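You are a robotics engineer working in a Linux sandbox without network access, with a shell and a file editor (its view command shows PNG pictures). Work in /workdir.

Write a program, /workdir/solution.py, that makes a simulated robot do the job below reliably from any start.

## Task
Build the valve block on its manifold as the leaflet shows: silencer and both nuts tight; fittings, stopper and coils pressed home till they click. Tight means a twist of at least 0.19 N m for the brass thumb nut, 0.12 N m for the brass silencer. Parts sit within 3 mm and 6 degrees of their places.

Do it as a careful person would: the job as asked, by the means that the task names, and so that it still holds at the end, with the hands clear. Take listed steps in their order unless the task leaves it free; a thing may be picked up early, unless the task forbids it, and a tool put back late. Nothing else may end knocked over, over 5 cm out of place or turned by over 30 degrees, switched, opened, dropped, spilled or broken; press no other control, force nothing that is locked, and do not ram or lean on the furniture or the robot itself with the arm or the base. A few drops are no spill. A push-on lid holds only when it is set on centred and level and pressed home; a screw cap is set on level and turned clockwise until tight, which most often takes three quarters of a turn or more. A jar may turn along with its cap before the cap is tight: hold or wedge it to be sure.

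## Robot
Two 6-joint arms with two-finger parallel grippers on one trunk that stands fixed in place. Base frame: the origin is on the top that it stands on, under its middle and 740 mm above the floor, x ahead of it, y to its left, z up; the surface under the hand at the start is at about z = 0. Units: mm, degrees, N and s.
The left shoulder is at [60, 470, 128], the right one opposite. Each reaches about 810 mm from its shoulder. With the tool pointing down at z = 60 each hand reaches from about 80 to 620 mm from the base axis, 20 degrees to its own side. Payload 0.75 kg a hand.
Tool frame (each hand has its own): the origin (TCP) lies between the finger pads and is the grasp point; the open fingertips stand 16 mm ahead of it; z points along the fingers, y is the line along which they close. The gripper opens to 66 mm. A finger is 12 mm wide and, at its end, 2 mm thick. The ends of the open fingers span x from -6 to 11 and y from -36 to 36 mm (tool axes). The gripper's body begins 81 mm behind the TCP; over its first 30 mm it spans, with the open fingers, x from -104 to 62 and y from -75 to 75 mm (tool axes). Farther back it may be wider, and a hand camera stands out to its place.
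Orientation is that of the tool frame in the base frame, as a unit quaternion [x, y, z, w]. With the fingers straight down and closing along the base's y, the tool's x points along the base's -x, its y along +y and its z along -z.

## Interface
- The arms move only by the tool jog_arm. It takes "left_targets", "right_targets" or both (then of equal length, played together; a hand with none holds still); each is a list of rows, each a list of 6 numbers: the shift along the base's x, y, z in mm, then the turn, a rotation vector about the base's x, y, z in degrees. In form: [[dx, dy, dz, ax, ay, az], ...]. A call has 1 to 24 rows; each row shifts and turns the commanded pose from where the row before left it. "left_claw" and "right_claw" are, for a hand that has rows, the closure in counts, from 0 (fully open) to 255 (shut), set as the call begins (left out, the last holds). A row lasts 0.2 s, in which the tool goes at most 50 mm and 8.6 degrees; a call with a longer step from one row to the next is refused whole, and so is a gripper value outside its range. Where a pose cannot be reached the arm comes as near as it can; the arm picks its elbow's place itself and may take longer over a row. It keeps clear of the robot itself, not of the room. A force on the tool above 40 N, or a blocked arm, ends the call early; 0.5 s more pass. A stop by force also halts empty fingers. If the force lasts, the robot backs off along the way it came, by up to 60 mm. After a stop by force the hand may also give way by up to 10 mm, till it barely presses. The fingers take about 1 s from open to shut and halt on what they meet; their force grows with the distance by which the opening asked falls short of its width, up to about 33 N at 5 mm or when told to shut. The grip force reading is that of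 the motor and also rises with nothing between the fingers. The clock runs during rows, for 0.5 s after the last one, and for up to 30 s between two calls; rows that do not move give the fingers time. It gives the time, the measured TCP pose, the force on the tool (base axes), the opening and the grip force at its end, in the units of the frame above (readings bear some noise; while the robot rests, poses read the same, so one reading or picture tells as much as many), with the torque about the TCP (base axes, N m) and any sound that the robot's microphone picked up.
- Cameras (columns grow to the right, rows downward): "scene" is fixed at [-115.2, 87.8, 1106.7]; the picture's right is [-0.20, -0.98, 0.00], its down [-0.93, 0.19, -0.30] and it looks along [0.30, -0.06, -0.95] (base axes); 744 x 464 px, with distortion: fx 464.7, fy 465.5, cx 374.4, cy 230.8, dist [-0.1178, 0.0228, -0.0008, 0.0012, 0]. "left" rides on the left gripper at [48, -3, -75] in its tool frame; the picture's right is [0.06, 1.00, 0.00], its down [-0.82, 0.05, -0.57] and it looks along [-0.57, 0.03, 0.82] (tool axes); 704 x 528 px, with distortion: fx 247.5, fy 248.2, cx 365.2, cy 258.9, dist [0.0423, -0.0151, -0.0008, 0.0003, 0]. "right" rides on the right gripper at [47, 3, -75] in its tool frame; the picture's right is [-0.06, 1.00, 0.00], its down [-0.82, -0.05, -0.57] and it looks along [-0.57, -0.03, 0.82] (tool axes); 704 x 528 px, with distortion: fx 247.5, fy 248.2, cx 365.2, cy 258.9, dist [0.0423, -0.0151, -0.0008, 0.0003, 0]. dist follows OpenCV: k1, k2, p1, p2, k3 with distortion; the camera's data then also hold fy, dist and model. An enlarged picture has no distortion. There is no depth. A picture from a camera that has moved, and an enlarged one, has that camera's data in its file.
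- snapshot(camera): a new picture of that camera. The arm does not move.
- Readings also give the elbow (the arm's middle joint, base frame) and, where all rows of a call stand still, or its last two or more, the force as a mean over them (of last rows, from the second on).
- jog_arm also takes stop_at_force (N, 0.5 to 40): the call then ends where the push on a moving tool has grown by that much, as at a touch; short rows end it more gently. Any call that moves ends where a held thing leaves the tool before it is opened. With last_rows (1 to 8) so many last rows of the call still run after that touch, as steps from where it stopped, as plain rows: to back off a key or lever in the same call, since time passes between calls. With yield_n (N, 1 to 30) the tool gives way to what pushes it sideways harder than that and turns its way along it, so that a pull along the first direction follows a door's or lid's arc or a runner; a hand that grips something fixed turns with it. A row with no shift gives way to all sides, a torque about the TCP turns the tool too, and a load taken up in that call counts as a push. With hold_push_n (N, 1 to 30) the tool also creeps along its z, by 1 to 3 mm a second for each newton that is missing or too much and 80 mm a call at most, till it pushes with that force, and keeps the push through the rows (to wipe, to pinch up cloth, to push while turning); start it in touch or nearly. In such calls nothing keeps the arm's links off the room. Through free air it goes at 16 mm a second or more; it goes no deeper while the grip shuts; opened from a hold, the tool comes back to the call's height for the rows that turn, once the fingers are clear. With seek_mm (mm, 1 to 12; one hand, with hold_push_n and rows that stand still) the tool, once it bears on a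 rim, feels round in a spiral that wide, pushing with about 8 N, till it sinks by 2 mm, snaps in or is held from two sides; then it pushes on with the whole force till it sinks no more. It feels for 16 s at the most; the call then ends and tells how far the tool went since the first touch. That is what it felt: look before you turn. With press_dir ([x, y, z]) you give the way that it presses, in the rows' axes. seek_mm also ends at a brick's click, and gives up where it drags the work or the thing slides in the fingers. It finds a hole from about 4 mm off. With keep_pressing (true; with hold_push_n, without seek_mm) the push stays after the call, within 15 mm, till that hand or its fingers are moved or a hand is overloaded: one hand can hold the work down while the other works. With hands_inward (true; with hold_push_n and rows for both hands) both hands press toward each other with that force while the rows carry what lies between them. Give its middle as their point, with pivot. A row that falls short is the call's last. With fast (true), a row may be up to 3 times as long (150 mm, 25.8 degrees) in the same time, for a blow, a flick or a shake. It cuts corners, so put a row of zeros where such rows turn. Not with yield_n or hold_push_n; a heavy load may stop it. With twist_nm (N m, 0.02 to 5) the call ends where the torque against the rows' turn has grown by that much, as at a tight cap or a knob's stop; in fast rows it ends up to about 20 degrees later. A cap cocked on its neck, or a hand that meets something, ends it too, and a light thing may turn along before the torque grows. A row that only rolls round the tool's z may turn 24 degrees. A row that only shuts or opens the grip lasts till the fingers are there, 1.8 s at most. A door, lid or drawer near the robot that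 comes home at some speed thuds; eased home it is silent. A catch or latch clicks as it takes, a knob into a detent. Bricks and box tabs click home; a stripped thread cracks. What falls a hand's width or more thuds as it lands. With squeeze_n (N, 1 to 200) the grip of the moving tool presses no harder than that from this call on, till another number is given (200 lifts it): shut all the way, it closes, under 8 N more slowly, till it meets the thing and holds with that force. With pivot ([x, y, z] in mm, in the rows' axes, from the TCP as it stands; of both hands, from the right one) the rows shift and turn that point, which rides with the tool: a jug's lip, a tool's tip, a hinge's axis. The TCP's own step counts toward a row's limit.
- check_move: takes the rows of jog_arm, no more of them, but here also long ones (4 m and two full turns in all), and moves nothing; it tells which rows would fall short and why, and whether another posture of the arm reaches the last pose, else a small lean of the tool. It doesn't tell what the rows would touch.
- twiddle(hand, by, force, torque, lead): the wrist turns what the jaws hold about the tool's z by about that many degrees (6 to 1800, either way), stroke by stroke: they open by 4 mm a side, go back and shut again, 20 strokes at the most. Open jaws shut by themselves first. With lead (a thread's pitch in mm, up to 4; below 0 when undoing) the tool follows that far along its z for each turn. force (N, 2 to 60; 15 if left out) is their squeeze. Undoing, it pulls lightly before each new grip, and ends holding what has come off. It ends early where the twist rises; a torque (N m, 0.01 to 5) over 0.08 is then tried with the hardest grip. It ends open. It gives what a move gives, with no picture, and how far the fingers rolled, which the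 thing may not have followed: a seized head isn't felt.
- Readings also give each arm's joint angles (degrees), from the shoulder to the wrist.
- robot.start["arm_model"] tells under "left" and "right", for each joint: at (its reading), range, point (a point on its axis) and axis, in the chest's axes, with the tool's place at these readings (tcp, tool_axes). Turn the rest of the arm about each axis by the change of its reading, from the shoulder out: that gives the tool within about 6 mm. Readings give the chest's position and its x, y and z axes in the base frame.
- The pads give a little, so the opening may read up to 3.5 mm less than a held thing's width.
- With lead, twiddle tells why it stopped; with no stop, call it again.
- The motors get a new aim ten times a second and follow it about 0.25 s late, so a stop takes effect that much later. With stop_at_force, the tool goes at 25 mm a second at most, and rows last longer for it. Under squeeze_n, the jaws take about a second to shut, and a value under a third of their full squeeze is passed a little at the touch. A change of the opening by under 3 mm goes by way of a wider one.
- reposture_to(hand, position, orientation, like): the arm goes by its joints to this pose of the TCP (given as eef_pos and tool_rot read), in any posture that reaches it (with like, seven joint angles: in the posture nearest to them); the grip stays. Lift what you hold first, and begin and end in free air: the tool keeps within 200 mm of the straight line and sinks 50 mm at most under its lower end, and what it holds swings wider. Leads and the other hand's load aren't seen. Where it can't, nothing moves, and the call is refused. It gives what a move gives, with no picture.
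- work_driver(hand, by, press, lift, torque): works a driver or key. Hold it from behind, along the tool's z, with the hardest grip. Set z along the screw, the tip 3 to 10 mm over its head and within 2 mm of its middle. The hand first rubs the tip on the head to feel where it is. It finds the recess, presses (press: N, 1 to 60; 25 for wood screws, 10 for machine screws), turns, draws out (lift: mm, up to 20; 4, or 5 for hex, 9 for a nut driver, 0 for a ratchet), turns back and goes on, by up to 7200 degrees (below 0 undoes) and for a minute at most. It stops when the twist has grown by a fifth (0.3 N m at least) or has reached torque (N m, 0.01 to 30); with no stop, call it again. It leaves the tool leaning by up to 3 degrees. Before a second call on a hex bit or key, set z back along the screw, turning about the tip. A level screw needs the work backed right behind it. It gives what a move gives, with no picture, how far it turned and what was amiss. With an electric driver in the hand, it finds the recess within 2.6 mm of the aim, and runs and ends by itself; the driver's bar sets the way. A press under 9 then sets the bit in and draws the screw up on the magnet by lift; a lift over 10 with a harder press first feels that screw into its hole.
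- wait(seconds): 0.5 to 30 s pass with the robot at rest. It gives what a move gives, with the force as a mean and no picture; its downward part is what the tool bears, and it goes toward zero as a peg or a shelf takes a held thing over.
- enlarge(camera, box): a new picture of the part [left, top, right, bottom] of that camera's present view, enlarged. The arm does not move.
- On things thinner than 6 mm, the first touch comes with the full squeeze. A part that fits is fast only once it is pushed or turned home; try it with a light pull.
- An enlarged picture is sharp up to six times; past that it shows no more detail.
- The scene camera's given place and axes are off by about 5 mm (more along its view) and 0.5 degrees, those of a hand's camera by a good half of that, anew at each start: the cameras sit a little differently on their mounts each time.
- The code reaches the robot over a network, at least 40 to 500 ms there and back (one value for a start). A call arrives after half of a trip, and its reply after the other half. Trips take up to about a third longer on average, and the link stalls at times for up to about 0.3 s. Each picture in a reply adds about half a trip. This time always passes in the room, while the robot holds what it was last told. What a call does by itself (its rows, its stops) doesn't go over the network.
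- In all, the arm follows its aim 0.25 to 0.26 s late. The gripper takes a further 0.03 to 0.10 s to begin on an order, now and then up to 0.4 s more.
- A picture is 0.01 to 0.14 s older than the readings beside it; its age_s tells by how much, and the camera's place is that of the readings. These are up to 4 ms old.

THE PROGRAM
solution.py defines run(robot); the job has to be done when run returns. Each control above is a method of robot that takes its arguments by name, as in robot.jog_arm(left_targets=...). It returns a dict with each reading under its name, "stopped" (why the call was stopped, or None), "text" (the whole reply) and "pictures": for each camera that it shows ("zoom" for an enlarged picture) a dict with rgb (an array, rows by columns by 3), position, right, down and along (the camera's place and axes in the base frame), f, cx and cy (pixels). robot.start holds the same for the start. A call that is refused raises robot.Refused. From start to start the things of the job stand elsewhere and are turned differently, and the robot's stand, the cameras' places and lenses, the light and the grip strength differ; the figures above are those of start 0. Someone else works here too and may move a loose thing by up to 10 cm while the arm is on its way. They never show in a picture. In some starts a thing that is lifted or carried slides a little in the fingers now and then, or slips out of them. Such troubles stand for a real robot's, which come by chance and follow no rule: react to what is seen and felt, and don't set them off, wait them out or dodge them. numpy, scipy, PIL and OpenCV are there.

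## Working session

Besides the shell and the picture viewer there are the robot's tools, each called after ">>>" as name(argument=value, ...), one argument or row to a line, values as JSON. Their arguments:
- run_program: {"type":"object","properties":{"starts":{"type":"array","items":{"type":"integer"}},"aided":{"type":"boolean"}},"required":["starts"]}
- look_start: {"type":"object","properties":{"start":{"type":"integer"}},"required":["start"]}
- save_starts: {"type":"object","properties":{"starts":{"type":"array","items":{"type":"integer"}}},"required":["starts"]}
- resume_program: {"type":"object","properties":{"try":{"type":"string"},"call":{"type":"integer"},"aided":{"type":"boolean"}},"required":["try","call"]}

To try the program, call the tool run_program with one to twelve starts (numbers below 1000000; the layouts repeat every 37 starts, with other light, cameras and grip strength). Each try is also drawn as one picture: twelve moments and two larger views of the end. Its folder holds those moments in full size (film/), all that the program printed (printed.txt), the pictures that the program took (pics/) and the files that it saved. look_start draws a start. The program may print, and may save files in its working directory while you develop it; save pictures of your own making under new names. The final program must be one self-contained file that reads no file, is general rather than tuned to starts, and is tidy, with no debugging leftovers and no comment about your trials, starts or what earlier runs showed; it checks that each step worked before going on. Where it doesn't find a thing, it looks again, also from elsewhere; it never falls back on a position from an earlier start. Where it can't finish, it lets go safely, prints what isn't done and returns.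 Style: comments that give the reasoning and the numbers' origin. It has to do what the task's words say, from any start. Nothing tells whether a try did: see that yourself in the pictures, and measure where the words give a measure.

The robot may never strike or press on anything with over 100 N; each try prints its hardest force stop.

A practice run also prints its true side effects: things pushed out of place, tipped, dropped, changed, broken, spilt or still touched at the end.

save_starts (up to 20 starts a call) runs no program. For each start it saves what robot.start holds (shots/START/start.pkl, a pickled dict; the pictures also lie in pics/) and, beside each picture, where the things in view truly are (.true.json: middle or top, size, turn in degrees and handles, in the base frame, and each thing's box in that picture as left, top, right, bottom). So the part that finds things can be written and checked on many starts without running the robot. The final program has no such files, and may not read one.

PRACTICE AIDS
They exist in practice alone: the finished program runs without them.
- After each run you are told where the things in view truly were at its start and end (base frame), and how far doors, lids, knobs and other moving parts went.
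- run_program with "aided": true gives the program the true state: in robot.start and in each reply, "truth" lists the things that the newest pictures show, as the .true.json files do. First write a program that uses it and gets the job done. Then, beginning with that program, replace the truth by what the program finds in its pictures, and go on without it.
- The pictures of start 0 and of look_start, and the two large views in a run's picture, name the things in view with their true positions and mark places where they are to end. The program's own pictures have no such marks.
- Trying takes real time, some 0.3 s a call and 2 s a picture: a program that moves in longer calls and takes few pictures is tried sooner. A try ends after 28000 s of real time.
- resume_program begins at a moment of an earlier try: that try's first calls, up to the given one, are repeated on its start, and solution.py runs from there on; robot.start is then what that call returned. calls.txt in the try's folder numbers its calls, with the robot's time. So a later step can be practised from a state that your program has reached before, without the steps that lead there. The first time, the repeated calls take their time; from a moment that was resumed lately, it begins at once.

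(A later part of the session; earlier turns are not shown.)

```bash
cd /workdir; cat src/d_vision.py
```

```text
# ----------------------------------------------------------------------------------------------
# Pictures, and fitting a known shape to the edges in one
# ----------------------------------------------------------------------------------------------

class View:
    """A picture with its lens and the best guess T at its camera's true pose."""

    def __init__(self, picture, T=None):
        self.rgb = picture["rgb"]
        self.size = np.array(self.rgb.shape[1::-1])
        self.focal = vec(picture["f"], picture.get("fy", picture["f"]))
        self.centre = vec(picture["cx"], picture["cy"])
        self.dist = np.array(picture.get("dist", np.zeros(5)), float)
        self.T = camera_pose(picture) if T is None else T
        self.blockers = []  # (solid, pose) of what rides in front of the camera

    def smooth(self):
        return cv2.GaussianBlur(self.rgb.astype(np.float32), (0, 0), 0.7)

    def light(self):
        """The picture with its gamma undone. Only in this is a blurred edge steepest where it truly lies."""
        return cv2.GaussianBlur(self.rgb.astype(np.float32) ** 2.2, (0, 0), 0.7)

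    def project(self, points):
        local = carry(inv(self.T), points)
        depth = np.maximum(local[..., 2], 1.0)
        x, y = local[..., 0] / depth, local[..., 1] / depth
        k1, k2, p1, p2, k3 = self.dist
        r2 = np.minimum(x * x + y * y, 3.5)  # past the picture's corners the polynomial turns back
        gain = 1 + r2 * (k1 + r2 * (k2 + r2 * k3))
        bent = np.stack([x * gain + 2 * p1 * x * y + p2 * (r2 + 2 * x * x),
                         y * gain + p1 * (r2 + 2 * y * y) + 2 * p2 * x * y], -1)
        return bent * self.focal + self.centre

    def rays(self, pixels):
        flat = (np.asarray(pixels, float).reshape(-1, 1, 2) - self.centre) / self.focal
        flat = cv2.undistortPointsIter(flat, np.eye(3), self.dist, None, None, (3, 20, 1e-7))[:, 0]
        return np.c_[flat, np.ones(len(flat))] @ self.T[:3, :3].T

    def on_level(self, pixels, z):
        rays = self.rays(pixels)
        return self.T[:3, 3] + rays * (z - self.T[2, 3]) / np.minimum(rays[:, 2:], -1e-3)

    def scale_at(self, point):
        """Pixels to the millimetre."""
        return self.focal[0] / max(carry(inv(self.T), point)[2], 1.0)

    def inside(self, pixels, border=0):
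        return ((pixels >= border) & (pixels <= self.size - 1 - border)).all(-1)

    def lookup(self, image, points):
        """An image's values where these points show; zero for those outside it."""
        pixels = self.project(points)
        spots = np.clip(np.rint(pixels), 0, self.size - 1).astype(int)
        return image[spots[..., 1], spots[..., 0]] * self.inside(pixels)

    def hidden(self, points, blockers, grow):
        covered = np.zeros(len(points), bool)
        for solid, T in blockers:
            back = inv(T)
            covered |= solid.hides(carry(back, points), carry(back, self.T[:3, 3]), grow)
        return covered

    def cover(self, bodies, grow=0.0):
        """The pixels that these (solid, pose) pairs fill, each grown by so many millimetres."""
        mask = np.zeros(self.size[::-1], np.uint8)
        for solid, T in bodies:
            polygon = self.silhouette(solid, T)
            if polygon is not None:
                cv2.fillPoly(mask, [np.rint(polygon * 16).astype(np.int32)], 1, cv2.LINE_8, 4)
                width = int(2 * grow * self.scale_at(carry(T, solid.middle)))
                if width:
                    cv2.polylines(mask, [np.rint(polygon).astype(np.int32)], True, 1, min(width, 60))
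        return mask > 0

    def silhouette(self, solid, T):
        """A solid's outline in pixels, with its sides bent as the lens bends them."""
        local = carry(inv(self.T) @ T, solid.corners)
        ahead, behind = local[local[:, 2] > 5], local[local[:, 2] <= 5]
        if not len(ahead):
            return None
        if len(behind):
            share = (ahead[:, None, 2:] - 5) / (ahead[:, None, 2:] - behind[None, :, 2:])
            ahead = np.vstack([ahead, (ahead[:, None] + share * (behind[None] - ahead[:, None])).reshape(-1, 3)])
        hull = cv2.convexHull((ahead[:, :2] / ahead[:, 2:]).astype(np.float32))[:, 0]
        if self.dist.any():
            shares = np.linspace(0, 1, int(np.clip(8 * np.ptp(hull), 1, 24)), endpoint=False)[:, None]
            hull = (hull[:, None] + (np.roll(hull, -1, 0) - hull)[:, None] * shares).reshape(-1, 2)
        return np.clip(self.project(carry(self.T, np.c_[hull, np.ones(len(hull))] * 100)), -30000, 30000)


def sample(image, pixels):
    pixels = pixels.astype(np.float32)
    return cv2.remap(image, pixels[..., 0], pixels[..., 1], cv2.INTER_LINEAR, borderMode=cv2.BORDER_REPLICATE)


def contrast(image, pixels, normals, offsets):
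    """The change of colour per pixel along each normal, at the given even offsets."""
    step = offsets[1] - offsets[0]
    wide = np.r_[offsets[0] - step, offsets, offsets[-1] + step]
    spots = pixels[:, None] + normals[:, None] * wide[:, None]
    along = normals[:, None, ::-1] * (-1.5, 1.5)  # a mean along the edge quiets the grain
    colours = (sample(image, spots - along) + sample(image, spots) + sample(image, spots + along)) / 3
    return np.linalg.norm(colours[:, 2:] - colours[:, :-2], axis=-1) / (2 * step)


class Fit:
    """The pose at which a shape's edges lie best on those of a picture, and of any further ones.

    spread gives how far the guess may be off, along and about the axes of the frame pivot, which
    rides with the shape. A random search picks the right edges; least squares then polish.
    T is the result, support the share of the visible edges found, and sharpness the inverse
    covariance that the picture alone gives, in the pivot's frame.
    """

    def __init__(self, view, shape, guess, spread, blockers=(), pivot=None, grow=0.7, further=()):
        self.view, self.views, self.shape, self.blockers, self.grow = view, [view, *further], shape, list(blockers), grow
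        self.pivot = pose(shape.middle) if pivot is None else pivot
        self.guess, self.spread = guess, np.maximum(np.array(spread, float), 1e-4)
        self.spacing = max(5 / view.scale_at(carry(guess, shape.middle)), shape.radius / 45)
        self.T, self.support, self.count, self.sharpness = guess, 0.0, 0, np.zeros((6, 6))
        change = np.zeros(6)
        if len(self.outlines(change)[1]) < 15:
            return
        change = self.search(self.search(change, self.spread), self.spread / 4)
        for window in (3.0, 2.0, 1.5, 1.5):
            change = self.polish(change, window)
        self.change, self.T = change, self.placed(change)

    def placed(self, change):
        return altered(self.guess @ self.pivot, change) @ inv(self.pivot)

    def outlines(self, change):
        """(view, pixels, normals) of the visible edges, and how all those pixels move along their normals with the pose."""
        T, outlines, slopes = self.placed(change), [], []
        for view in self.views:
            points, directions = self.shape.edges(carry(inv(T), view.T[:3, 3]), self.spacing)
            world = carry(T, points)
            keep = view.inside(view.project(world), 4) & ~view.hidden(world, view.blockers + self.blockers, self.grow)
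            points, directions, pixels = points[keep], directions[keep], view.project(world[keep])
            normals = unit(view.project(carry(T, points + 0.05 * directions)) - pixels)[:, ::-1] * (1, -1)
            outlines += [(view, pixels, normals)] if keep.any() else []
            slopes.append([((view.project(carry(self.placed(change + 0.01 * e), points)) - pixels) * normals).sum(1) / 0.01
                           for e in np.eye(6)])
        return outlines, np.hstack(slopes).T

    def search(self, change, spread):
        outlines, slopes = self.outlines(change)
        if len(slopes) < 15:
            return change
        swings = np.linalg.norm(slopes * spread, axis=1)
        reach = int(np.clip(2.8 * swings.max(), 4, 90))
        offsets = np.arange(-reach, reach + 1.0)
        strength = np.tanh(np.vstack([contrast(view.smooth, *edges, offsets) for view, *edges in outlines]) / 9)
        rows, random = np.arange(len(slopes)), np.random.default_rng(0)
        best, width = np.zeros((1, 6)), 1.2
        for _ in range(7):  # the fittest poses breed, in ever smaller steps
            blur = 1 + 2 * int(np.median(swings) * width / 6)
            table = cv2.blur(maximum_filter1d(strength, blur, axis=1), (max(3, blur), 1))
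            trials = best[random.integers(len(best), size=700)] + random.normal(size=(700, 6)) * spread * width
            trials[:len(best)] = best
            columns = np.clip(np.rint(trials @ slopes.T).astype(int) + reach, 0, 2 * reach)
            score = table[rows, columns].mean(1) - 0.004 * (((change + trials) / self.spread) ** 2).sum(1)
            best, width = trials[np.argsort(-score)[:12]], width * 0.55
        return change + best[0]

    def polish(self, change, window):
        outlines, slopes = self.outlines(change)
        self.count = len(slopes)
        if self.count < 15:
            return change
        offsets = np.arange(-window - 1, window + 1.01, 0.5)
        strength = np.vstack([contrast(view.light, *edges, offsets) for view, *edges in outlines])
        seeming = np.vstack([contrast(view.smooth, *edges, offsets) for view, *edges in outlines])
        strength *= seeming.max(1, keepdims=True) / (strength.max(1, keepdims=True) + 1e-6)
        rows, peak = np.arange(self.count), 2 + strength[:, 2:-2].argmax(1)
        before, top, after = (strength[rows, peak + k] for k in (-2, 0, 2))
        found = (top > 3.0) & (top >= np.maximum(before, after))
        miss = offsets[peak] + np.clip(0.5 * (before - after) / np.minimum(before - 2 * top + after, -1e-3), -0.5, 0.5)
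        step, trust = np.zeros(6), found * np.tanh(top / 12)
        for _ in range(4):
            weight = trust / (1 + ((miss - slopes @ step) / (window / 3)) ** 2)
            self.sharpness = slopes.T @ (slopes * weight[:, None])  # as if each point were good to 1 px
            step = np.linalg.solve(self.sharpness + np.diag(self.spread ** -2),
                                   slopes.T @ (weight * miss) - change / self.spread ** 2)
        self.support = (found & (abs(miss - slopes @ step) < 1.0)).mean()
        return change + step


def fit_near_or_far(view, shape, guesses, near, far, **options):
    """The best fit within the spread near of a guess, unless one within the spread far is clearly better."""
    close = max((Fit(view, shape, guess, near, **options) for guess in guesses), key=lambda fit: fit.support)
    wide = Fit(view, shape, close.guess, far, **options)
    return wide if wide.support > max(close.support + 0.12, 0.6) else close


def facing(view, T, point):
    """A frame at a point of the body at T (in the body's axes), its z along the line of sight."""
    sight = unit(point - carry(inv(T), view.T[:3, 3]))
    return pose(point, swing(-EZ, sight) @ DOWN)


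class TopView:
    """A picture redrawn as a map of the level z; seen tells which cells the picture covers."""

    def __init__(self, view, z, xs, ys, cell):
        self.corner, self.cell, self.z = vec(xs[0], ys[0]), cell, z
        x, y = np.meshgrid(np.arange(*xs, cell), np.arange(*ys, cell), indexing="ij")
        points = np.stack([x, y, np.full(x.shape, z)], -1)
        self.grey = sample(view.smooth, view.project(points)).mean(-1)
        self.seen = view.lookup(~view.cover(view.blockers, 3.0), points)

    def matches(self, draw, size, yaws, scales):
        """(likeness, pose) of the best place for each turn of a pattern, the best first.

        draw(paint) lays the pattern down by calls of paint(polygon, brightness).
        """
        def relief(image, weight):
            around = cv2.GaussianBlur(image * weight, (0, 0), 8) / (cv2.GaussianBlur(weight, (0, 0), 8) + 1e-4)
            return cv2.GaussianBlur(np.tanh((image - around) / 25) * weight, (0, 0), 1.2)

        half, found = int(size / 2 / self.cell), []
        image = np.pad(relief(self.grey, self.seen.astype(np.float32)), half)
        for yaw, scale in itertools.product(yaws, scales):
            canvas = np.zeros((2 * half + 1,) * 2, np.uint8) + 128

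            def paint(polygon, brightness):
                spots = (polygon @ rot(EZ * yaw).T)[:, 1::-1] * scale / self.cell + half
                cv2.fillConvexPoly(canvas, np.rint(spots * 16).astype(np.int32), 128 + brightness, cv2.LINE_AA, 4)

            draw(paint)
            pattern = relief(canvas.astype(np.float32), np.ones(canvas.shape, np.float32))
            likeness = cv2.matchTemplate(image, pattern, cv2.TM_CCORR) / (pattern ** 2).sum()
            at = np.unravel_index(likeness.argmax(), likeness.shape)
            found.append((likeness.max(), pose((*(self.corner + vec(*at) * self.cell), self.z), rot(EZ * yaw))))
        return sorted(found, key=lambda match: -match[0])


def find_manifold(view):
    """The best fit of the manifold in a picture whose camera's pose may be degrees off."""
    def draw(paint):
        paint(MANIFOLD_FACE.solids[0].corners[[1, 3, 7, 5]], 25)
        for x, y, _, radius in MANIFOLD_FACE.circles:
            paint(ring(radius, 0, 10, x, y), -70 if x > FRONT else -10)

    matches = TopView(view, DECK, (100, 620), (-330, 330), 2.0).matches(draw, 300, range(-32, 33, 4), (0.95, 1.0, 1.05))
    fits = [Fit(view, MANIFOLD_FACE, T, (3, 3, 14, 3.5, 3.5, 2.5), [(s, T) for s in MANIFOLD_PINS.solids],
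                facing(view, T, vec(-15, 0, 0)), 2.0) for _, T in matches[:4]]
    return max(fits, key=lambda fit: fit.support * min(fit.count, 150))


def paper_ends(view, T):
    """The share of a leaflet's visible rim at which it is brighter 4 mm inside than 4 mm outside."""
    points, directions = LEAFLET.edges(vec(-500, 0, 150), 8.0)
    inward = np.cross(directions, EX)
    inward *= np.sign(((LEAFLET.middle - points) * inward).sum(1))[:, None]
    seen = view.inside(view.project(carry(T, points)), 4) & ~view.hidden(carry(T, points), view.blockers, 2.0)
    inner, outer = (view.lookup(view.smooth.mean(-1), carry(T, points + inward * way)) for way in (4, -4))
    return (inner > 1.04 * outer)[seen].sum() / max(seen.sum(), 40)
```

```bash
cd /workdir; cat src/e_cell.py
```

```text
# ----------------------------------------------------------------------------------------------
# The work cell: what stands where, and how a hand gets about and looks
# ----------------------------------------------------------------------------------------------

class Thing:
    def __init__(self, name, shape, T):
        self.name, self.shape, self.T = name, shape, T

    def middle(self):
        return carry(self.T, self.shape.middle)


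class Part(Thing):
    """A loose part, until it has a seat. proof is how well it fitted in one view, up to 2; endless once it was seen from all sides."""

    def __init__(self, kind, T, proof):
        super().__init__(kind.name, kind.shape, T)
        self.kind, self.seat, self.proof = kind, None, proof
        self.error = np.zeros(3)  # by how much the hand that last looked at it in its seat saw it displaced
        self.fitted = None  # its pose in that look, if it could be made out

    def askew(self):
        """Whether it lies on the work or leans on something."""
        ups = (np.array(self.kind.rests)[:, None] @ self.kind.spins)[..., 2, :3]
        return self.shape.bottom(self.T) > DECK - 4 or (ups @ self.T[2, :3]).max() < np.cos(10 * RAD)


def bodies_of(things):
    return [(solid, thing.T) for thing in things for solid in thing.shape.solids]


def lowest_of(bodies):
    return min(carry(T, solid.corners)[:, 2].min() for solid, T in bodies)


class Room:
    """The things to keep clear of, as a cloud of points on their skins; only those over the height above."""

    def __init__(self, things, above):
        self.clouds = [carry(thing.T, thing.shape.skin) for thing in things]
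        self.clouds = [cloud[cloud[:, 2] > above] for cloud in self.clouds]
        self.clouds = [cloud for cloud in self.clouds if len(cloud)]
        self.low, self.high = (np.array([end(cloud, 0) for cloud in self.clouds]) for end in (np.min, np.max))

    def clearance(self, T, opening, load=(), cap=30.0, floor=0.0):
        """The least gap, up to cap, round a hand at T and its load of (solid, pose in the tool).

        Fingers and load are measured against a table of the height floor.
        """
        low = fingers_at(T, opening) + [(solid, T @ place) for solid, place in load]
        high = [(box, T) for box in HAND_BODY]
        gap = min(cap, lowest_of(low) - floor, lowest_of(high))
        for solid, at in low + high:
            corners = carry(at, solid.corners)
            low, high = corners.min(0) - max(gap, 0), corners.max(0) + max(gap, 0)
            for k in np.flatnonzero(((self.high > low) & (self.low < high)).all(1)):
                points = self.clouds[k]
                for axis in (2, 1, 0):
                    points = points[(points[:, axis] > low[axis]) & (points[:, axis] < high[axis])]
                gap = solid.distance(carry(inv(at), points)).min(initial=gap)
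        return gap


class Cell:
    def __init__(self, robot):
        self.robot = robot
        self.arms = [Arm(robot, hand) for hand in ("left", "right")]
        self.things = [Thing("mast", MAST, MAST_POSE), Thing("mast's foot", MAST_FOOT, np.eye(4))]
        self.things += [Thing("arm base", ARM_BASE, pose((*arm.chain.shoulder[:2], 0))) for arm in self.arms]
        self.manifold = None
        self.sightings = []

    def room(self, part, T=None):
        """The room round a part. Given its pose, what it stands on is left out: fingertips may come close to that."""
        return Room([thing for thing in self.things if thing is not part], -1.0 if T is None else part.shape.bottom(T) + 2)

    # Getting about

    def raised(self, arm, q, lift, pull):
        """q with the wrist so much higher and nearer to the shoulder, and the tool turned alike."""
        T, points, _ = arm.chain.forward(q)
        wrist = points[4] - arm.chain.shoulder
        height = wrist[2] + lift
        longest = arm.chain.upper + arm.chain.fore - 8
        radius = min(max(norm(wrist[:2]) - pull, min(norm(wrist[:2]), 260)), np.sqrt(max(longest ** 2 - height ** 2, 1)))
        found = arm.chain.solve(shifted(T, np.r_[unit(wrist[:2]) * radius, height] - wrist))
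        return found if arm.margin(found) > 0 else q

    def toward_body(self, arm, tool):
        """The way to the mast or the arm's base, where the hand could meet one of them; else zero."""
        for axis, reach in ((np.zeros(3), 175), (arm.chain.shoulder, 245)):
            way = (axis - tool[:3, 3]) * (1, 1, 0)
            if norm(way) < reach:
                return unit(way)
        return np.zeros(3)

    def backed(self, arm, q, by):
        """q with the hand so much farther from the robot's body, if it is near that."""
        tool = arm.true_pose(q)
        found = arm.joints_for(shifted(tool, (EZ / 4 - self.toward_body(arm, tool)) * by))
        return found if self.toward_body(arm, tool).any() and arm.margin(found) > 0 else q

    def route(self, arm, goal):
        """A path to the joint readings goal: the lowest of a few that keeps clear of everything."""
        room, load = self.room(arm.held), arm.load(np.eye(4))

        def gap(q):  # a part that has been moved may stand anywhere, and the tallest is 46 mm high
            return room.clearance(arm.true_pose(q), arm.opening, load, floor=35.0)

        ends = [(arm.true_pose(q)[:3, 3], gap(q)) for q in (arm.q, goal)]

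        def spare(q):  # the gap asked for grows with the distance from a tight start or goal
            here = arm.true_pose(q)[:3, 3]
            return gap(q) - min(25, *[min(0.8 * end, end) - 1 + 0.15 * norm(here - point) for point, end in ends])

        def near_body(path):
            return any(self.toward_body(arm, arm.true_pose(q)).any() for q in path)

        best, detours = (-10, None), ((0, 0), (40, 0), (80, 0), (0, 60), (50, 80), (130, 40), (100, 160), (160, 260))
        for (lift, pull), back in itertools.product(detours, (0, 80) if near_body([arm.q, goal]) else (0,)):
            first, last = self.backed(arm, arm.q, back), self.backed(arm, goal, back)
            stops = [arm.q, first, self.raised(arm, first, lift, pull), self.raised(arm, last, lift, pull), last, goal]
            stops = [arm.q] + [b for a, b in zip(stops, stops[1:-1]) if b is not a and b is not goal] + [goal]
            path = [q for a, b in zip(stops, stops[1:]) for q in arm.sweep(a, b, 20)]
            worst = min(map(spare, path))
            if worst > best[0] and near_body(path) and not arm.allows(stops[1:]):
                worst = min(worst, 0) - 6
            if worst > best[0]:
                best = (worst, stops)
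            if worst >= 0:
                break
        if not best[1]:
            raise Trouble("no free way was found for the %s hand" % arm.hand)
        return [q for a, b in zip(best[1], best[1][1:]) for q in arm.sweep(a, b)]

    def other(self, arm):
        return self.arms[arm is self.arms[0]]

    def in_the_way(self, arm):
        """Whether the other hand is near the middle of the table."""
        return self.other(arm).true_pose()[1, 3] * arm.side > -330

    def travel(self, arm, goal):
        if self.in_the_way(arm):
            self.park(self.other(arm))
        self.go(arm, goal)

    def go(self, arm, goal):
        if np.isnan(goal).any():
            raise Trouble("the %s arm is too short" % arm.hand)
        for _ in range(2):
            if arm.follow(self.route(arm, goal)):
                return
        raise Trouble("the %s arm was stopped on its way: %s" % (arm.hand, arm.why))

    def park(self, arm):
        self.go(arm, arm.joints_for(pose(arm.chain.shoulder * (1, 1, 0) + (260, 0, 230), DOWN)))

    # Looking

    def lens(self, arm, q, opening):
        """A view with no picture: what the hand's camera would take in at the readings q."""
        view = View(self.robot.start["pictures"][arm.hand], arm.true_pose(q) @ arm.mount)
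        view.blockers = fingers_at(arm.true_pose(q), opening)
        return view

    def note(self, *values):  # note
        pass  # note
  # note
    def look(self, arm, points=None, zoom=6.0):
        """A picture from the hand's camera; given points, the part of it that holds them."""
        box = None
        if points is not None:
            lens = self.lens(arm, arm.q, arm.opening)
            pixels = np.clip(lens.project(points), 0, lens.size)
            size = lens.size * np.clip((np.ptp(pixels, axis=0) / lens.size).max(), 1 / zoom, 1)
            corner = np.clip((pixels.min(0) + pixels.max(0) - size) / 2, 0, lens.size - size)
            if size[0] < 0.8 * lens.size[0]:
                box = [int(v) for v in np.r_[corner, corner + size]]
        if box:
            picture = self.robot.enlarge(camera=arm.hand, box=box)["pictures"]["zoom"]
        else:
            picture = self.robot.snapshot(camera=arm.hand)["pictures"][arm.hand]
        arm.read_camera(picture)
        view = View(picture, arm.true_pose() @ arm.mount)
        view.blockers = fingers_at(arm.true_pose(), arm.opening)
        return view

    def viewpoint(self, arm, target, distance, roll=0.0, lean=0.0, side=0.0):
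        """Joint readings that show target just over the fingertips, or None.

        The hand is rolled from its arm's plane, and leans outward and sideways by about as much as
        asked: more outward where the arm is too short.
        """
        room, load = self.room(arm.held), arm.load(np.eye(4))
        outward = rot(EZ * heading(target - arm.chain.shoulder))
        sight = unit(vec(-0.15, 0, 1))
        for more, far in sorted(itertools.product((0, -10, 10, 20, 30, 40, 50), (0, 40, 80, 140)), key=lambda c: abs(c[0]) * 3 + c[1]):
            R = outward @ rot((side, -min(lean + more, 55), 0)) @ rot(EZ * roll) @ DOWN
            T = pose(target - R @ (sight * (distance + far) + arm.mount[:3, 3]), R)
            q = arm.joints_for(T)
            if arm.margin(q) > 5 and room.clearance(T, arm.opening, load) >= 28:
                return q
        return None

    # Calibration

    def find_manifold(self, arm):
        """Look for the manifold from high up, from one place after another."""
        first = [self.manifold.middle()] if self.manifold else []
        for target in first + [vec(x, y * arm.side, DECK) for x, y in ((300, 0), (300, 130), (220, -100), (400, -100), (180, 100), (420, 120))]:
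            goal = self.viewpoint(arm, target, 380, roll=-heading(target - arm.chain.shoulder))
            if goal is not None:
                self.travel(arm, goal)
                fit = find_manifold(self.look(arm))
                if fit.support > 0.7 and fit.count > 200:
                    return fit
        raise Trouble("the manifold was not found")

    def calibrate(self):
        """Find the joints' offsets, the cameras' mounts, the manifold and the leaflet."""
        wall = Thing("the room behind the manifold", Shape([Box((140, 300), (-300, 300), (-DECK, 300))], spacing=15.0), None)
        overviews = []
        for arm in self.arms:
            fit = self.find_manifold(arm)
            overviews.append((arm, arm.q, fit.view))
            if not self.manifold:
                self.manifold = Thing("manifold", MANIFOLD, pose((*fit.T[:2, 3], DECK), rot(EZ * heading(fit.T[:3, 0]))))
                self.things += [self.manifold, wall]
            self.note_sighting(arm, fit)
            # Distance, roll, lean and side lean vary as widely as the job's own poses will.
            for distance, roll, lean, side in ((270, -10, 0, 0), (240, 100, 0, 0), (240, 50, 10, 22), (230, 0, 40, 0),
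                                               (380, -30, 45, 0), (250, -70, 10, -20), (230, 40, -10, 0)):
                wall.T = self.manifold.T
                goal = self.viewpoint(arm, carry(wall.T, (-15, 35 * arm.side, 0)), distance, roll * arm.side, lean, side * arm.side)
                if goal is not None:
                    self.travel(arm, goal)
                    self.sight_manifold(arm, self.look(arm, carry(wall.T, MANIFOLD_FACE.corners * 1.25)), 7.0)
            if sum(seen[0] is arm for seen in self.sightings) < 4:
                raise Trouble("the %s camera saw the manifold too seldom to be trusted" % arm.hand)
        self.find_leaflet(overviews, wall)

    def sight_manifold(self, arm, view, play):
        M = self.manifold.T
        fit = Fit(view, MANIFOLD_FACE, M, (play, play, play, 2, 2, 2), [(s, M) for s in MANIFOLD_PINS.solids],
                  facing(view, M, vec(-15, 0, 0)), 2.0)
        if fit.support > 0.65 and fit.count > 120:
            self.note_sighting(arm, fit)

    def find_leaflet(self, overviews, wall):
        """Put the leaflet's stand in the place of the wall that stood in for it, if it is found."""
        M = shifted(self.manifold.T, -EZ * DECK)
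        for further in [None] + [(arm, y) for y in (0, 150, -150) for arm in self.arms]:
            if further:
                arm, y = further
                goal = self.viewpoint(arm, carry(M, (100, y, 0)), 400, 40 * arm.side, 20)
                if goal is None:
                    continue
                self.travel(arm, goal)
                view = self.look(arm)
                overviews = [(arm, arm.q, view)]
            for arm, q, view in overviews:
                view.T, view.blockers = arm.true_pose(q) @ arm.mount, fingers_at(arm.true_pose(q), OPEN)
            views, foot = [view for _, _, view in overviews], inv(LEAFLET_LEAN)
            fits = [Fit(view, LEAFLET, M @ pose((x, y, 0)) @ LEAFLET_LEAN, (12, 12, 1, 0.2, 0.4, 3.5), pivot=foot)
                    for view in views for x in (170, 205, 240) for y in range(-105, 106, 30)]
            # The lines printed on it can pass for its rim in one view, but the paper must end at the rim.
            fit = max(fits, key=lambda fit: fit.support + np.mean([paper_ends(view, fit.T) for view in views]))
            self.note("leaflet", fit.support, fit.count, [round(paper_ends(view, fit.T), 2) for view in views], fit.T)
            if fit.support > 0.75 and fit.count > 70:
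                self.things.remove(wall)
                self.things += [Thing("leaflet", STAND, fit.T), Thing("leaflet's foot", STAND_FOOT, fit.T @ inv(LEAFLET_LEAN))]
                return

    def note_sighting(self, arm, fit):
        """Add a view of the manifold, and fit everything to all views so far."""
        spread = np.linalg.inv(fit.sharpness + 1e-6 * np.eye(6)) + np.diag(vec(0.2, 0.2, 0.3, 0.06, 0.06, 0.05) ** 2)
        weight = np.linalg.inv(np.linalg.cholesky(spread))
        self.sightings.append((arm, arm.q, inv(fit.view.T) @ fit.T @ fit.pivot, fit.pivot, weight))
        # Per arm: six offsets, and the mount's error as the task gives it; then the manifold's place.
        doubt = np.r_[np.tile(vec(2, 2, 2, 2.5, 2.5, 2.5, 3, 3, 3, 0.3, 0.3, 0.3), 2), 50, 50, 0.3, 10]

        def misfit(x):
            M = self.manifold.T @ pose(x[24:27], rot(EZ * x[27]))
            M[2, 3] = DECK + x[26]
            rows = []
            for who, q, seen, pivot, root in self.sightings:
                own = x[12 * self.arms.index(who):]
                camera = who.true_pose(q, own[:6]) @ altered(who.given_mount, own[6:12])
                miss = root @ change_between(camera @ seen, M @ pivot)
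                rows.append(miss / (1 + miss @ miss / 40) ** 0.25)  # a bad view counts for less
            return np.r_[np.ravel(rows), x / doubt]

        guess = np.r_[np.ravel([np.r_[a.offset, change_between(a.given_mount, a.mount)] for a in self.arms]), np.zeros(4)]
        x = least_squares(misfit, guess, x_scale=doubt, method="lm", ftol=1e-3).x
        for who, own in zip(self.arms, x[:24].reshape(2, 12)):
            who.offset, who.mount = own[:6], altered(who.given_mount, own[6:])
        self.manifold.T = self.manifold.T @ pose((x[24], x[25], 0), rot(EZ * x[27]))
```

```bash
cd /workdir; sed -n 1,300p src/f_find.py
```

```text
# ----------------------------------------------------------------------------------------------
# Finding the loose parts by their colours and shapes
# ----------------------------------------------------------------------------------------------

# Hue and its tolerance, in degrees, once the table's grey is divided out.
HUES = {"red": (0, 15), "orange": (25, 14), "bronze": (33, 15), "brass": (43, 16), "yellow": (52, 14),
        "green": (131, 40), "blue": (221, 28)}
WARM = ("orange", "bronze", "brass", "yellow")  # these overlap, so a blob of one may be any of them
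# The flat tops of strap and rack are black, but with a sheen they are only a little darker than the table.
GREYS = ("black", "dark", "white")
FAMILIES = (WARM, ("red",), ("green",), ("blue",), ("black",), ("dark",), ("white",))
TABLE = Box((-75, 700), (-650, 610), (0, 30))  # the part of the table that the arms can reach


def ramp(x, zero, one):
    return np.clip((x - zero) / (one - zero), 0, 1)


def disc(diameter):
    return cv2.getStructuringElement(cv2.MORPH_ELLIPSE, (int(diameter) | 1,) * 2)


def stacked(view, shape, T):
    """(colour, outline in pixels) of a shape's solids, the farthest first."""
    height, layers = carry(inv(T), view.T[:3, 3])[2], []
    for solid in sorted(shape.solids, key=lambda s: -abs(s.middle[2] - height)):
        outline = view.silhouette(solid, T)
        if outline is not None and solid.colour == "white":  # only its lit top is brighter than the table
            corners = carry(T, solid.corners)
            top = view.project(corners[np.argsort(corners[:, 2])[4:]]).astype(np.float32)
            layers += [(None, outline), ("white", cv2.convexHull(top)[:, 0])]
        elif outline is not None:
            layers.append((solid.colour, outline))
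    return layers


def fill(canvas, polygon, value):
    cv2.fillPoly(canvas, [np.rint(polygon * 16).astype(np.int32)], value, cv2.LINE_8, 4)


class Blob:
    """A patch of one family of colours; cut tells that it may go on behind a finger or the picture's edge."""

    def __init__(self, family, outline, cut):
        self.family, self.cut = family, cut
        self.middle = (outline.min(0) + outline.max(0)) / 2
        self.size = np.linalg.norm(outline - self.middle, axis=1).max()


class Tints:
    """How much each pixel of a view looks like each of the parts' colours, from 0 to 1.

    clear marks the pixels that may show the table or what is on it: not the fingers, the leaflet or
    the mast. robot marks those that may show the robot's other parts, which have no colour.
    """

    def __init__(self, view, screens, robot, things, grey=None):
        self.view = view
        self.clear = view.cover([(TABLE, np.eye(4))]) & ~view.cover(view.blockers, 1.0) & ~view.cover(screens, 1.0)
        self.robot = view.cover(robot, 3.0)
        self.scale = view.focal[0] / max(view.T[2, 3], 60)  # about so many pixels to the millimetre
        bare = self.clear & ~self.robot & ~view.cover(bodies_of(things), 4.0)
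        shade = view.smooth / self.ground(bare, grey)
        hue, saturation, value = cv2.split(cv2.cvtColor(shade, cv2.COLOR_RGB2HSV))
        glare = ramp(view.smooth[..., 0], 232, 250)  # where red is clipped, warm colours pale and drift toward green
        vivid = ramp(saturation + 0.08 * glare, 0.18, 0.32) * ramp(value * saturation, 0.08, 0.16)
        self.plain = (ramp(saturation, 0.16, 0.1) * ramp(value, 0.6, 0.8) * ramp(value, 1.2, 1.08)).astype(np.float32)
        self.maps = {"black": ramp(value, 0.8, 0.55) * (1 - vivid), "dark": ramp(value, 0.94, 0.78) * (1 - vivid),
                     "white": ramp(shade.min(-1), 1.05, 1.17)}
        self.maps = {colour: image * ~self.robot for colour, image in self.maps.items()}
        for colour, (middle, width) in HUES.items():
            off = wrap(hue - middle)
            off = np.where((off > 0) & (colour in WARM), off * (1 - 0.6 * glare), off)
            self.maps[colour] = vivid * np.exp(-np.square(np.square(off / width)))
        self.maps = {colour: (image * self.clear).astype(np.float32) for colour, image in self.maps.items()}

    def ground(self, bare, grey):
        """The table's colour under every pixel: a smooth mean of the pixels that are near it."""
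        small = cv2.resize(self.view.smooth, None, fx=0.125, fy=0.125, interpolation=cv2.INTER_AREA) + 1
        bare = cv2.resize(bare.astype(np.float32), small.shape[1::-1], interpolation=cv2.INTER_AREA) > 0.9
        enough = bare.mean() > 0.05 or grey is None and bare.any()
        ground = self.grey = np.median(small[bare], 0) if enough else np.median(small, (0, 1)) if grey is None else grey
        blur = float(np.clip(6 * self.scale, 3, 20))
        for near in (0.25, 0.18, 0.13, 0.1):
            weight = (bare * np.exp(-(abs(np.log(small / ground)).max(-1) / near) ** 2)).astype(np.float32)[..., None]
            ground = ((cv2.GaussianBlur(small * weight, (0, 0), blur) + 0.01 * self.grey)
                      / (cv2.GaussianBlur(weight, (0, 0), blur)[..., None] + 0.01))
        return cv2.resize(ground.astype(np.float32), tuple(self.view.size))

    def confirms(self, thing, others):
        """The share of a thing that should show, and of that the shares in its colour and in the table's."""
        layers = stacked(self.view, thing.shape, thing.T)
        if not layers or not any(self.view.inside(outline).any() for _, outline in layers):
            return 0.0, 0.0, 0.0
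        canvas = np.zeros(self.clear.shape, np.uint8)
        for k, (_, outline) in enumerate(layers):
            fill(canvas, outline, k + 1)
        whole = cv2.contourArea(cv2.convexHull(np.vstack([outline for _, outline in layers]).astype(np.float32)))
        near = [other for other in others if norm(other.middle() - thing.middle()) < other.shape.radius + 70 and other is not thing]
        canvas[~self.clear | self.robot | self.view.cover(bodies_of([t for t in near if t.middle()[2] > thing.T[2, 3] - 3]))] = 0
        seen = [cv2.dilate(self.maps[colour], disc(4 * self.scale))[canvas == k + 1]
                for k, (colour, _) in enumerate(layers) if colour]
        seen = np.concatenate(seen)
        if not len(seen):
            return 0.0, 0.0, 0.0
        return np.count_nonzero(canvas) / max(whole, 1), seen.mean(), self.plain[canvas > 0].mean()

    def foreign(self, shape, T, blockers):
        """The share of a shape's visible bulk that shows a colour which it does not have."""
        points = carry(T, shape.middle + 0.8 * (shape.skin - shape.middle))
        points = points[~self.view.hidden(points, self.view.blockers + blockers, 1.0)]
        others = [colour for family in FAMILIES[:4] if not set(family) & set(shape.colours) for colour in family]
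        return self.view.lookup(np.max([self.maps[colour] for colour in others], 0), points).sum() / max(len(points), 1)

    def unexplained(self, things):
        """The maps without what the known things account for."""
        # Anything has shadows and highlights; but the manifold's top is lit, so a black part on it shows.
        parts = self.view.cover(bodies_of([thing for thing in things if thing.shape is not MANIFOLD]), 3.0)
        manifold = [thing for thing in things if thing.shape is MANIFOLD]
        free = ~parts & ~self.view.cover(bodies_of(manifold), 4.0)
        top = self.view.cover([(MANIFOLD_TOP, thing.T) for thing in manifold]) & ~parts
        maps = {"white": self.maps["white"] * free, "black": self.maps["black"] * (free | top),
                "dark": self.maps["dark"] * free + self.maps["black"] * top}
        for family in FAMILIES[:4]:
            free = ~self.view.cover(bodies_of([thing for thing in things if set(thing.shape.colours) & set(family)]), 2.5)
            maps.update({colour: self.maps[colour] * free for colour in family})
        return maps

    def blobs(self, things):
        """The patches of colour that no known thing explains."""
        maps, found = self.unexplained(things), []
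        rim = cv2.erode(self.clear.astype(np.uint8), disc(5), borderValue=0) == 0
        for family in FAMILIES:
            # Holes in the manifold and shadows' cores are black too, but narrower than any black part.
            least = {"black": 14, "dark": 12, "white": 10}.get(family[0], 5)
            mask = (np.max([maps[colour] for colour in family], 0) > 0.6).astype(np.uint8)
            mask = cv2.morphologyEx(mask, cv2.MORPH_OPEN, disc(least * self.scale * 0.9))
            for outline in cv2.findContours(mask, cv2.RETR_EXTERNAL, cv2.CHAIN_APPROX_NONE)[0]:
                if len(outline) > 8:
                    found.append(Blob(family, self.view.on_level(outline[::3, 0], 15.0), rim[outline[:, 0, 1], outline[:, 0, 0]].any()))
        return found

    def match(self, maps, shape, T, reach):
        """Slide a shape by up to reach (mm) to where its colours fit best: (likeness, pose).

        Likeness is the share of its coloured faces that have their colour, less the share of a
        narrow band round it that has the colour too.
        """
        view, middle = self.view, carry(T, shape.middle)
        cell = max(0.7, shape.radius / 45)
        zoom, at = 1 / (cell * view.scale_at(middle)), view.project(middle)
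        layers = [(colour, (outline - at) * zoom) for colour, outline in stacked(view, shape, T)]
        if not layers:
            return -1.0, T
        half = np.minimum(np.ceil(np.max([abs(outline).max(0) for _, outline in layers], 0) + 4 / cell + 2), 300).astype(int)
        canvas = np.zeros(2 * half[::-1] + 1, np.uint8)
        for colour, outline in layers:
            fill(canvas, outline + half, 2 + shape.colours.index(colour) if colour else 1)
        band = (cv2.dilate(canvas, disc(8 / cell)) > 0) & (cv2.dilate((canvas > 1).astype(np.uint8), disc(3)) == 0)
        masks = [canvas == 2 + k for k in range(len(shape.colours))]
        areas = np.array([mask.sum() for mask in masks]) + 1e-3
        shares, slide = np.sqrt(areas) / np.sqrt(areas).sum(), int(reach / cell)
        warp, likeness = np.c_[np.eye(2) * zoom, half + slide - at * zoom], 0
        for colour, mask, area, share in zip(shape.colours, masks, areas, shares):
            window = cv2.warpAffine(maps[colour], warp, tuple(2 * (half + slide) + 1))
            spill = 0.5 if colour in ("black", "dark") else 1.0  # its own shadow lies round a black part
            pattern = share * (mask / area - spill * band / (band.sum() + 1))
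            if area < 1:  # a colour that this pose hides must not be there
                pattern = (canvas > 0) * -cell ** 2 / 100
            likeness = likeness + cv2.matchTemplate(window, pattern.astype(np.float32), cv2.TM_CCORR)
        row, column = np.unravel_index(likeness.argmax(), likeness.shape)
        there = view.on_level(at + (vec(column, row) - slide) / zoom, middle[2])[0]
        return float(likeness.max()), shifted(T, there - middle)


def seam_step(view, T):
    """How much the brightness changes across the seam of a block at T, on the side that faces the camera most."""
    eye = carry(inv(T), view.T[:3, 3])
    corner = np.sign(eye) * (27.8, 10.8, 0)
    side = np.linspace(corner, corner * ((1, -1, 0) if abs(eye[0]) > abs(eye[1]) else (-1, 1, 0)), 25)[3:-3]
    greys = view.lookup(view.smooth.mean(-1), carry(T, side[:, None] + np.outer(np.linspace(7.5, 12.5, 11), EZ)))
    return np.ptp(np.median(greys, 0))


def fit_loose(view, kind, T, blockers, play=2.5):
    """Fit a part that rests at about T. A round one that lies may have tipped on to its thin end."""
    lying = kind.round and abs(T[2, 2]) < 0.9
    length = play * max(1, kind.shape.radius / 40) if abs(T[2, 1]) < 0.5 else play  # a bar's ends are less sure
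    spin = 0.01 if kind.round and not lying else min(4.0, 120 * play / 2.5 / kind.shape.radius)
    along = rot(EZ * heading(T[:3, 2])) if lying else rot(EZ * (heading(T[:3, 1]) - 90))
    pivot = inv(T) @ pose(carry(T, kind.shape.middle), along)
    spread = (play, length, 1.5, 0.3, 4 if lying else 0.3, spin)
    fit = Fit(view, kind.shape, T, spread, blockers, pivot)
    if kind not in (BLOCK, COIL):
        return fit
    # Turned over, these have the same outline. The coil's red dot tells; of the block, the holes in its base or else its seam.
    over = pose(kind.shape.middle, rot(EX * 180)) @ pose(-kind.shape.middle)
    fits = [fit, Fit(view, kind.shape, fit.T @ over, spread, blockers, over @ pivot)]
    slants = [angle_between(view.T[:3, 3] - fit.T[:3, 3], -fit.T[:3, 2]) for fit in fits]
    if kind is COIL:
        red = view.smooth[..., 0] > 1.4 * view.smooth[..., 1:].max(-1) + 5
        dots = [view.lookup(red, carry(fit.T, COIL.shape.solids[1].surface(0.8))).mean() for fit in fits]
        return fits[np.argmax(dots if max(dots) > 0.1 else slants)]
    if min(slants) > 55:
        return max(fits, key=lambda fit: seam_step(view, fit.T))
    showing = np.argmin(slants)
    face, *holes = view.lookup(view.smooth.mean(-1), carry(fits[showing].T, np.outer((0, -20, 20), EX)))
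    return fits[showing if max(holes) < 0.8 * face else 1 - showing]


class Study:
    """The search, in several views at once, for a part that may lie anyhow within REACH of a centre.

    Random poses are bred to fit its colour; the edges then decide between the best of them.
    """

    REACH = 100

    def __init__(self, kind, centre, all_tints, known):
        self.kind, self.bodies, self.random = kind, bodies_of(known), np.random.default_rng(0)
        self.views, self.maps, fresh = [tints.view for tints in all_tints], [], []
        for tints in all_tints:  # where the part could be hidden, the lack of its colour counts for less
            hidden = tints.view.cover([body for body in self.bodies if body[0] is not MANIFOLD.solids[0]]) | ~tints.clear
            self.maps.append(np.max([tints.maps[colour] for colour in kind.shape.colours] + [0.3 * hidden], 0))
            fresh.append(np.max([tints.unexplained(known)[colour] for colour in kind.shape.colours], 0))
        self.corner, self.heights = centre[:2] - 250, np.zeros((500, 500), np.float32)  # of the known things, by the millimetre
        for corners in sorted((carry(T, solid.corners) for solid, T in self.bodies), key=lambda corners: corners[:, 2].max()):
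            fill(self.heights, cv2.convexHull((corners[:, :2] - self.corner).astype(np.float32))[:, 0], corners[:, 2].max())
        self.heights = cv2.erode(self.heights, disc(3))
        bulk = Shape([solid for solid in kind.shape.solids if solid.colour], spacing=2.0)
        self.middle, self.half = bulk.middle, np.ptp(bulk.corners, axis=0) / 2
        self.levers = np.sqrt(self.half @ self.half - self.half ** 2)  # mm to the radian about each of its axes
        self.coloured = (self.random.choice(bulk.skin, 70) - bulk.middle) * (1 - 0.7 / self.half)
        self.whole = (self.random.choice(kind.shape.skin, 70) - bulk.middle) * np.resize((1, 0.6), (70, 1))
        # Spots that all views allow. The lines of sight to those whose colour nothing known explains should meet the part.
        spots = self.random.uniform((*(centre[:2] - self.REACH), 0), (*(centre[:2] + self.REACH), 100), (200000, 3))
        chance = self.colour_at(spots) ** 6 * (self.gaps(spots) > 0)
        news = [view.lookup(image, spots) for view, image in zip(self.views, fresh)]
        self.spots = self.draw(spots, chance * (0.1 + np.mean(news, 0)), 2048)
        self.eyes = np.repeat([view.T[:3, 3] for view in self.views], 30, 0)
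        self.sights = np.vstack([self.draw(spots, chance * new, 30) for new in news]) - self.eyes

    def draw(self, spots, chance, count):
        return self.random.choice(spots, count, p=(chance + 1e-9) / (chance + 1e-9).sum())

    def colour_at(self, points):
        return np.mean([view.lookup(image, points) for view, image in zip(self.views, self.maps)], 0)

    def gaps(self, points):
        cells = np.clip(points[..., :2] - self.corner, 0, 499).astype(int)
        return points[..., 2] - self.heights[cells[..., 1], cells[..., 0]]

    def scores(self, middles, turns):
        """A part should have its colour all over and explain what is new; and it must neither sink into anything nor float."""
        coloured, whole = (middles[:, None] + points @ turns.transpose(0, 2, 1) for points in (self.coloured, self.whole))
        eyes, sights = (self.eyes - middles[:, None]) @ turns, self.sights @ turns + 1e-9
        enter, leave = ((side * np.sign(sights) * self.half - eyes) / sights for side in (-1, 1))
        explained, gaps = (enter.max(-1) < leave.min(-1)).mean(1), self.gaps(whole)
        return (0.7 * self.colour_at(coloured) - 2 * (gaps < -3)).mean(1) + 0.3 * explained - 0.3 * ramp(gaps.min(1), 3, 15)

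    def breed(self):
        """Poses that fit the colours, the best first. In each round the better half go on, with twice the children each."""
        middles, count = self.spots, len(self.spots)
        turns = Rotation.random(count, self.random).as_matrix()
        for step in np.geomspace(6, 0.8, 12):
            steps = self.random.normal(size=(len(middles), count // len(middles), 6)) * step
            steps[:, 0] = 0
            spins = Rotation.from_rotvec((steps[..., 3:] / self.levers).reshape(-1, 3)).as_matrix().reshape(len(middles), -1, 3, 3)
            middles, turns = middles[:, None] + steps[..., :3], turns[:, None] @ spins
            scores = self.scores(middles.reshape(-1, 3), turns.reshape(-1, 3, 3)).reshape(len(middles), -1)
            rows = np.argsort(-scores.max(1))[:max(64, len(middles) // 2)]
            middles, turns = middles[rows, scores.argmax(1)[rows]], turns[rows, scores.argmax(1)[rows]]
        return [pose(middle - turn @ self.middle, turn) for middle, turn in zip(middles, turns)]

    def guesses(self):
        """The best poses that differ. Colour hardly tells which way round a part lies, so each is also turned over."""
        shape, found = self.kind.shape, []
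        flips = [pose(self.middle, rot(axis * 180)) @ pose(-self.middle) for axis in (np.zeros(3), EX, EY, EZ)]
        for T in [T @ flip for T in self.breed() for flip in flips]:
            skin = cKDTree(carry(T, shape.skin))
            if len(found) < 20 and all(skin.query(carry(other, shape.corners))[0].max() > 4 for other in found):
                found.append(T)
        return found

    def judge(self, T, spread):
        """(score, fit) for a guess that may be off by so many millimetres."""
        shape, angles = self.kind.shape, np.minimum(spread / self.levers / RAD, 15) * (1, 1, not self.kind.round)
        near = [(solid, at) for solid, at in self.bodies if solid.distance(carry(inv(at) @ T, shape.middle)) < shape.radius + 50]
        fit = Fit(self.views[0], shape, T, (spread, spread, spread, *angles), near, grow=-0.5, further=self.views[1:])
        return fit.support * min(fit.count / 100, 1) + self.scores(carry(fit.T, self.middle)[None], fit.T[None, :3, :3])[0], fit

    def best(self):
        """(score, fit) of the likeliest pose."""
        firsts = sorted((self.judge(T, 2.5) for T in self.guesses()), key=lambda result: -result[0])
        return max(firsts[:1] + [self.judge(fit.T, 1.2) for _, fit in firsts[:4]], key=lambda result: result[0])


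class Finder:
```

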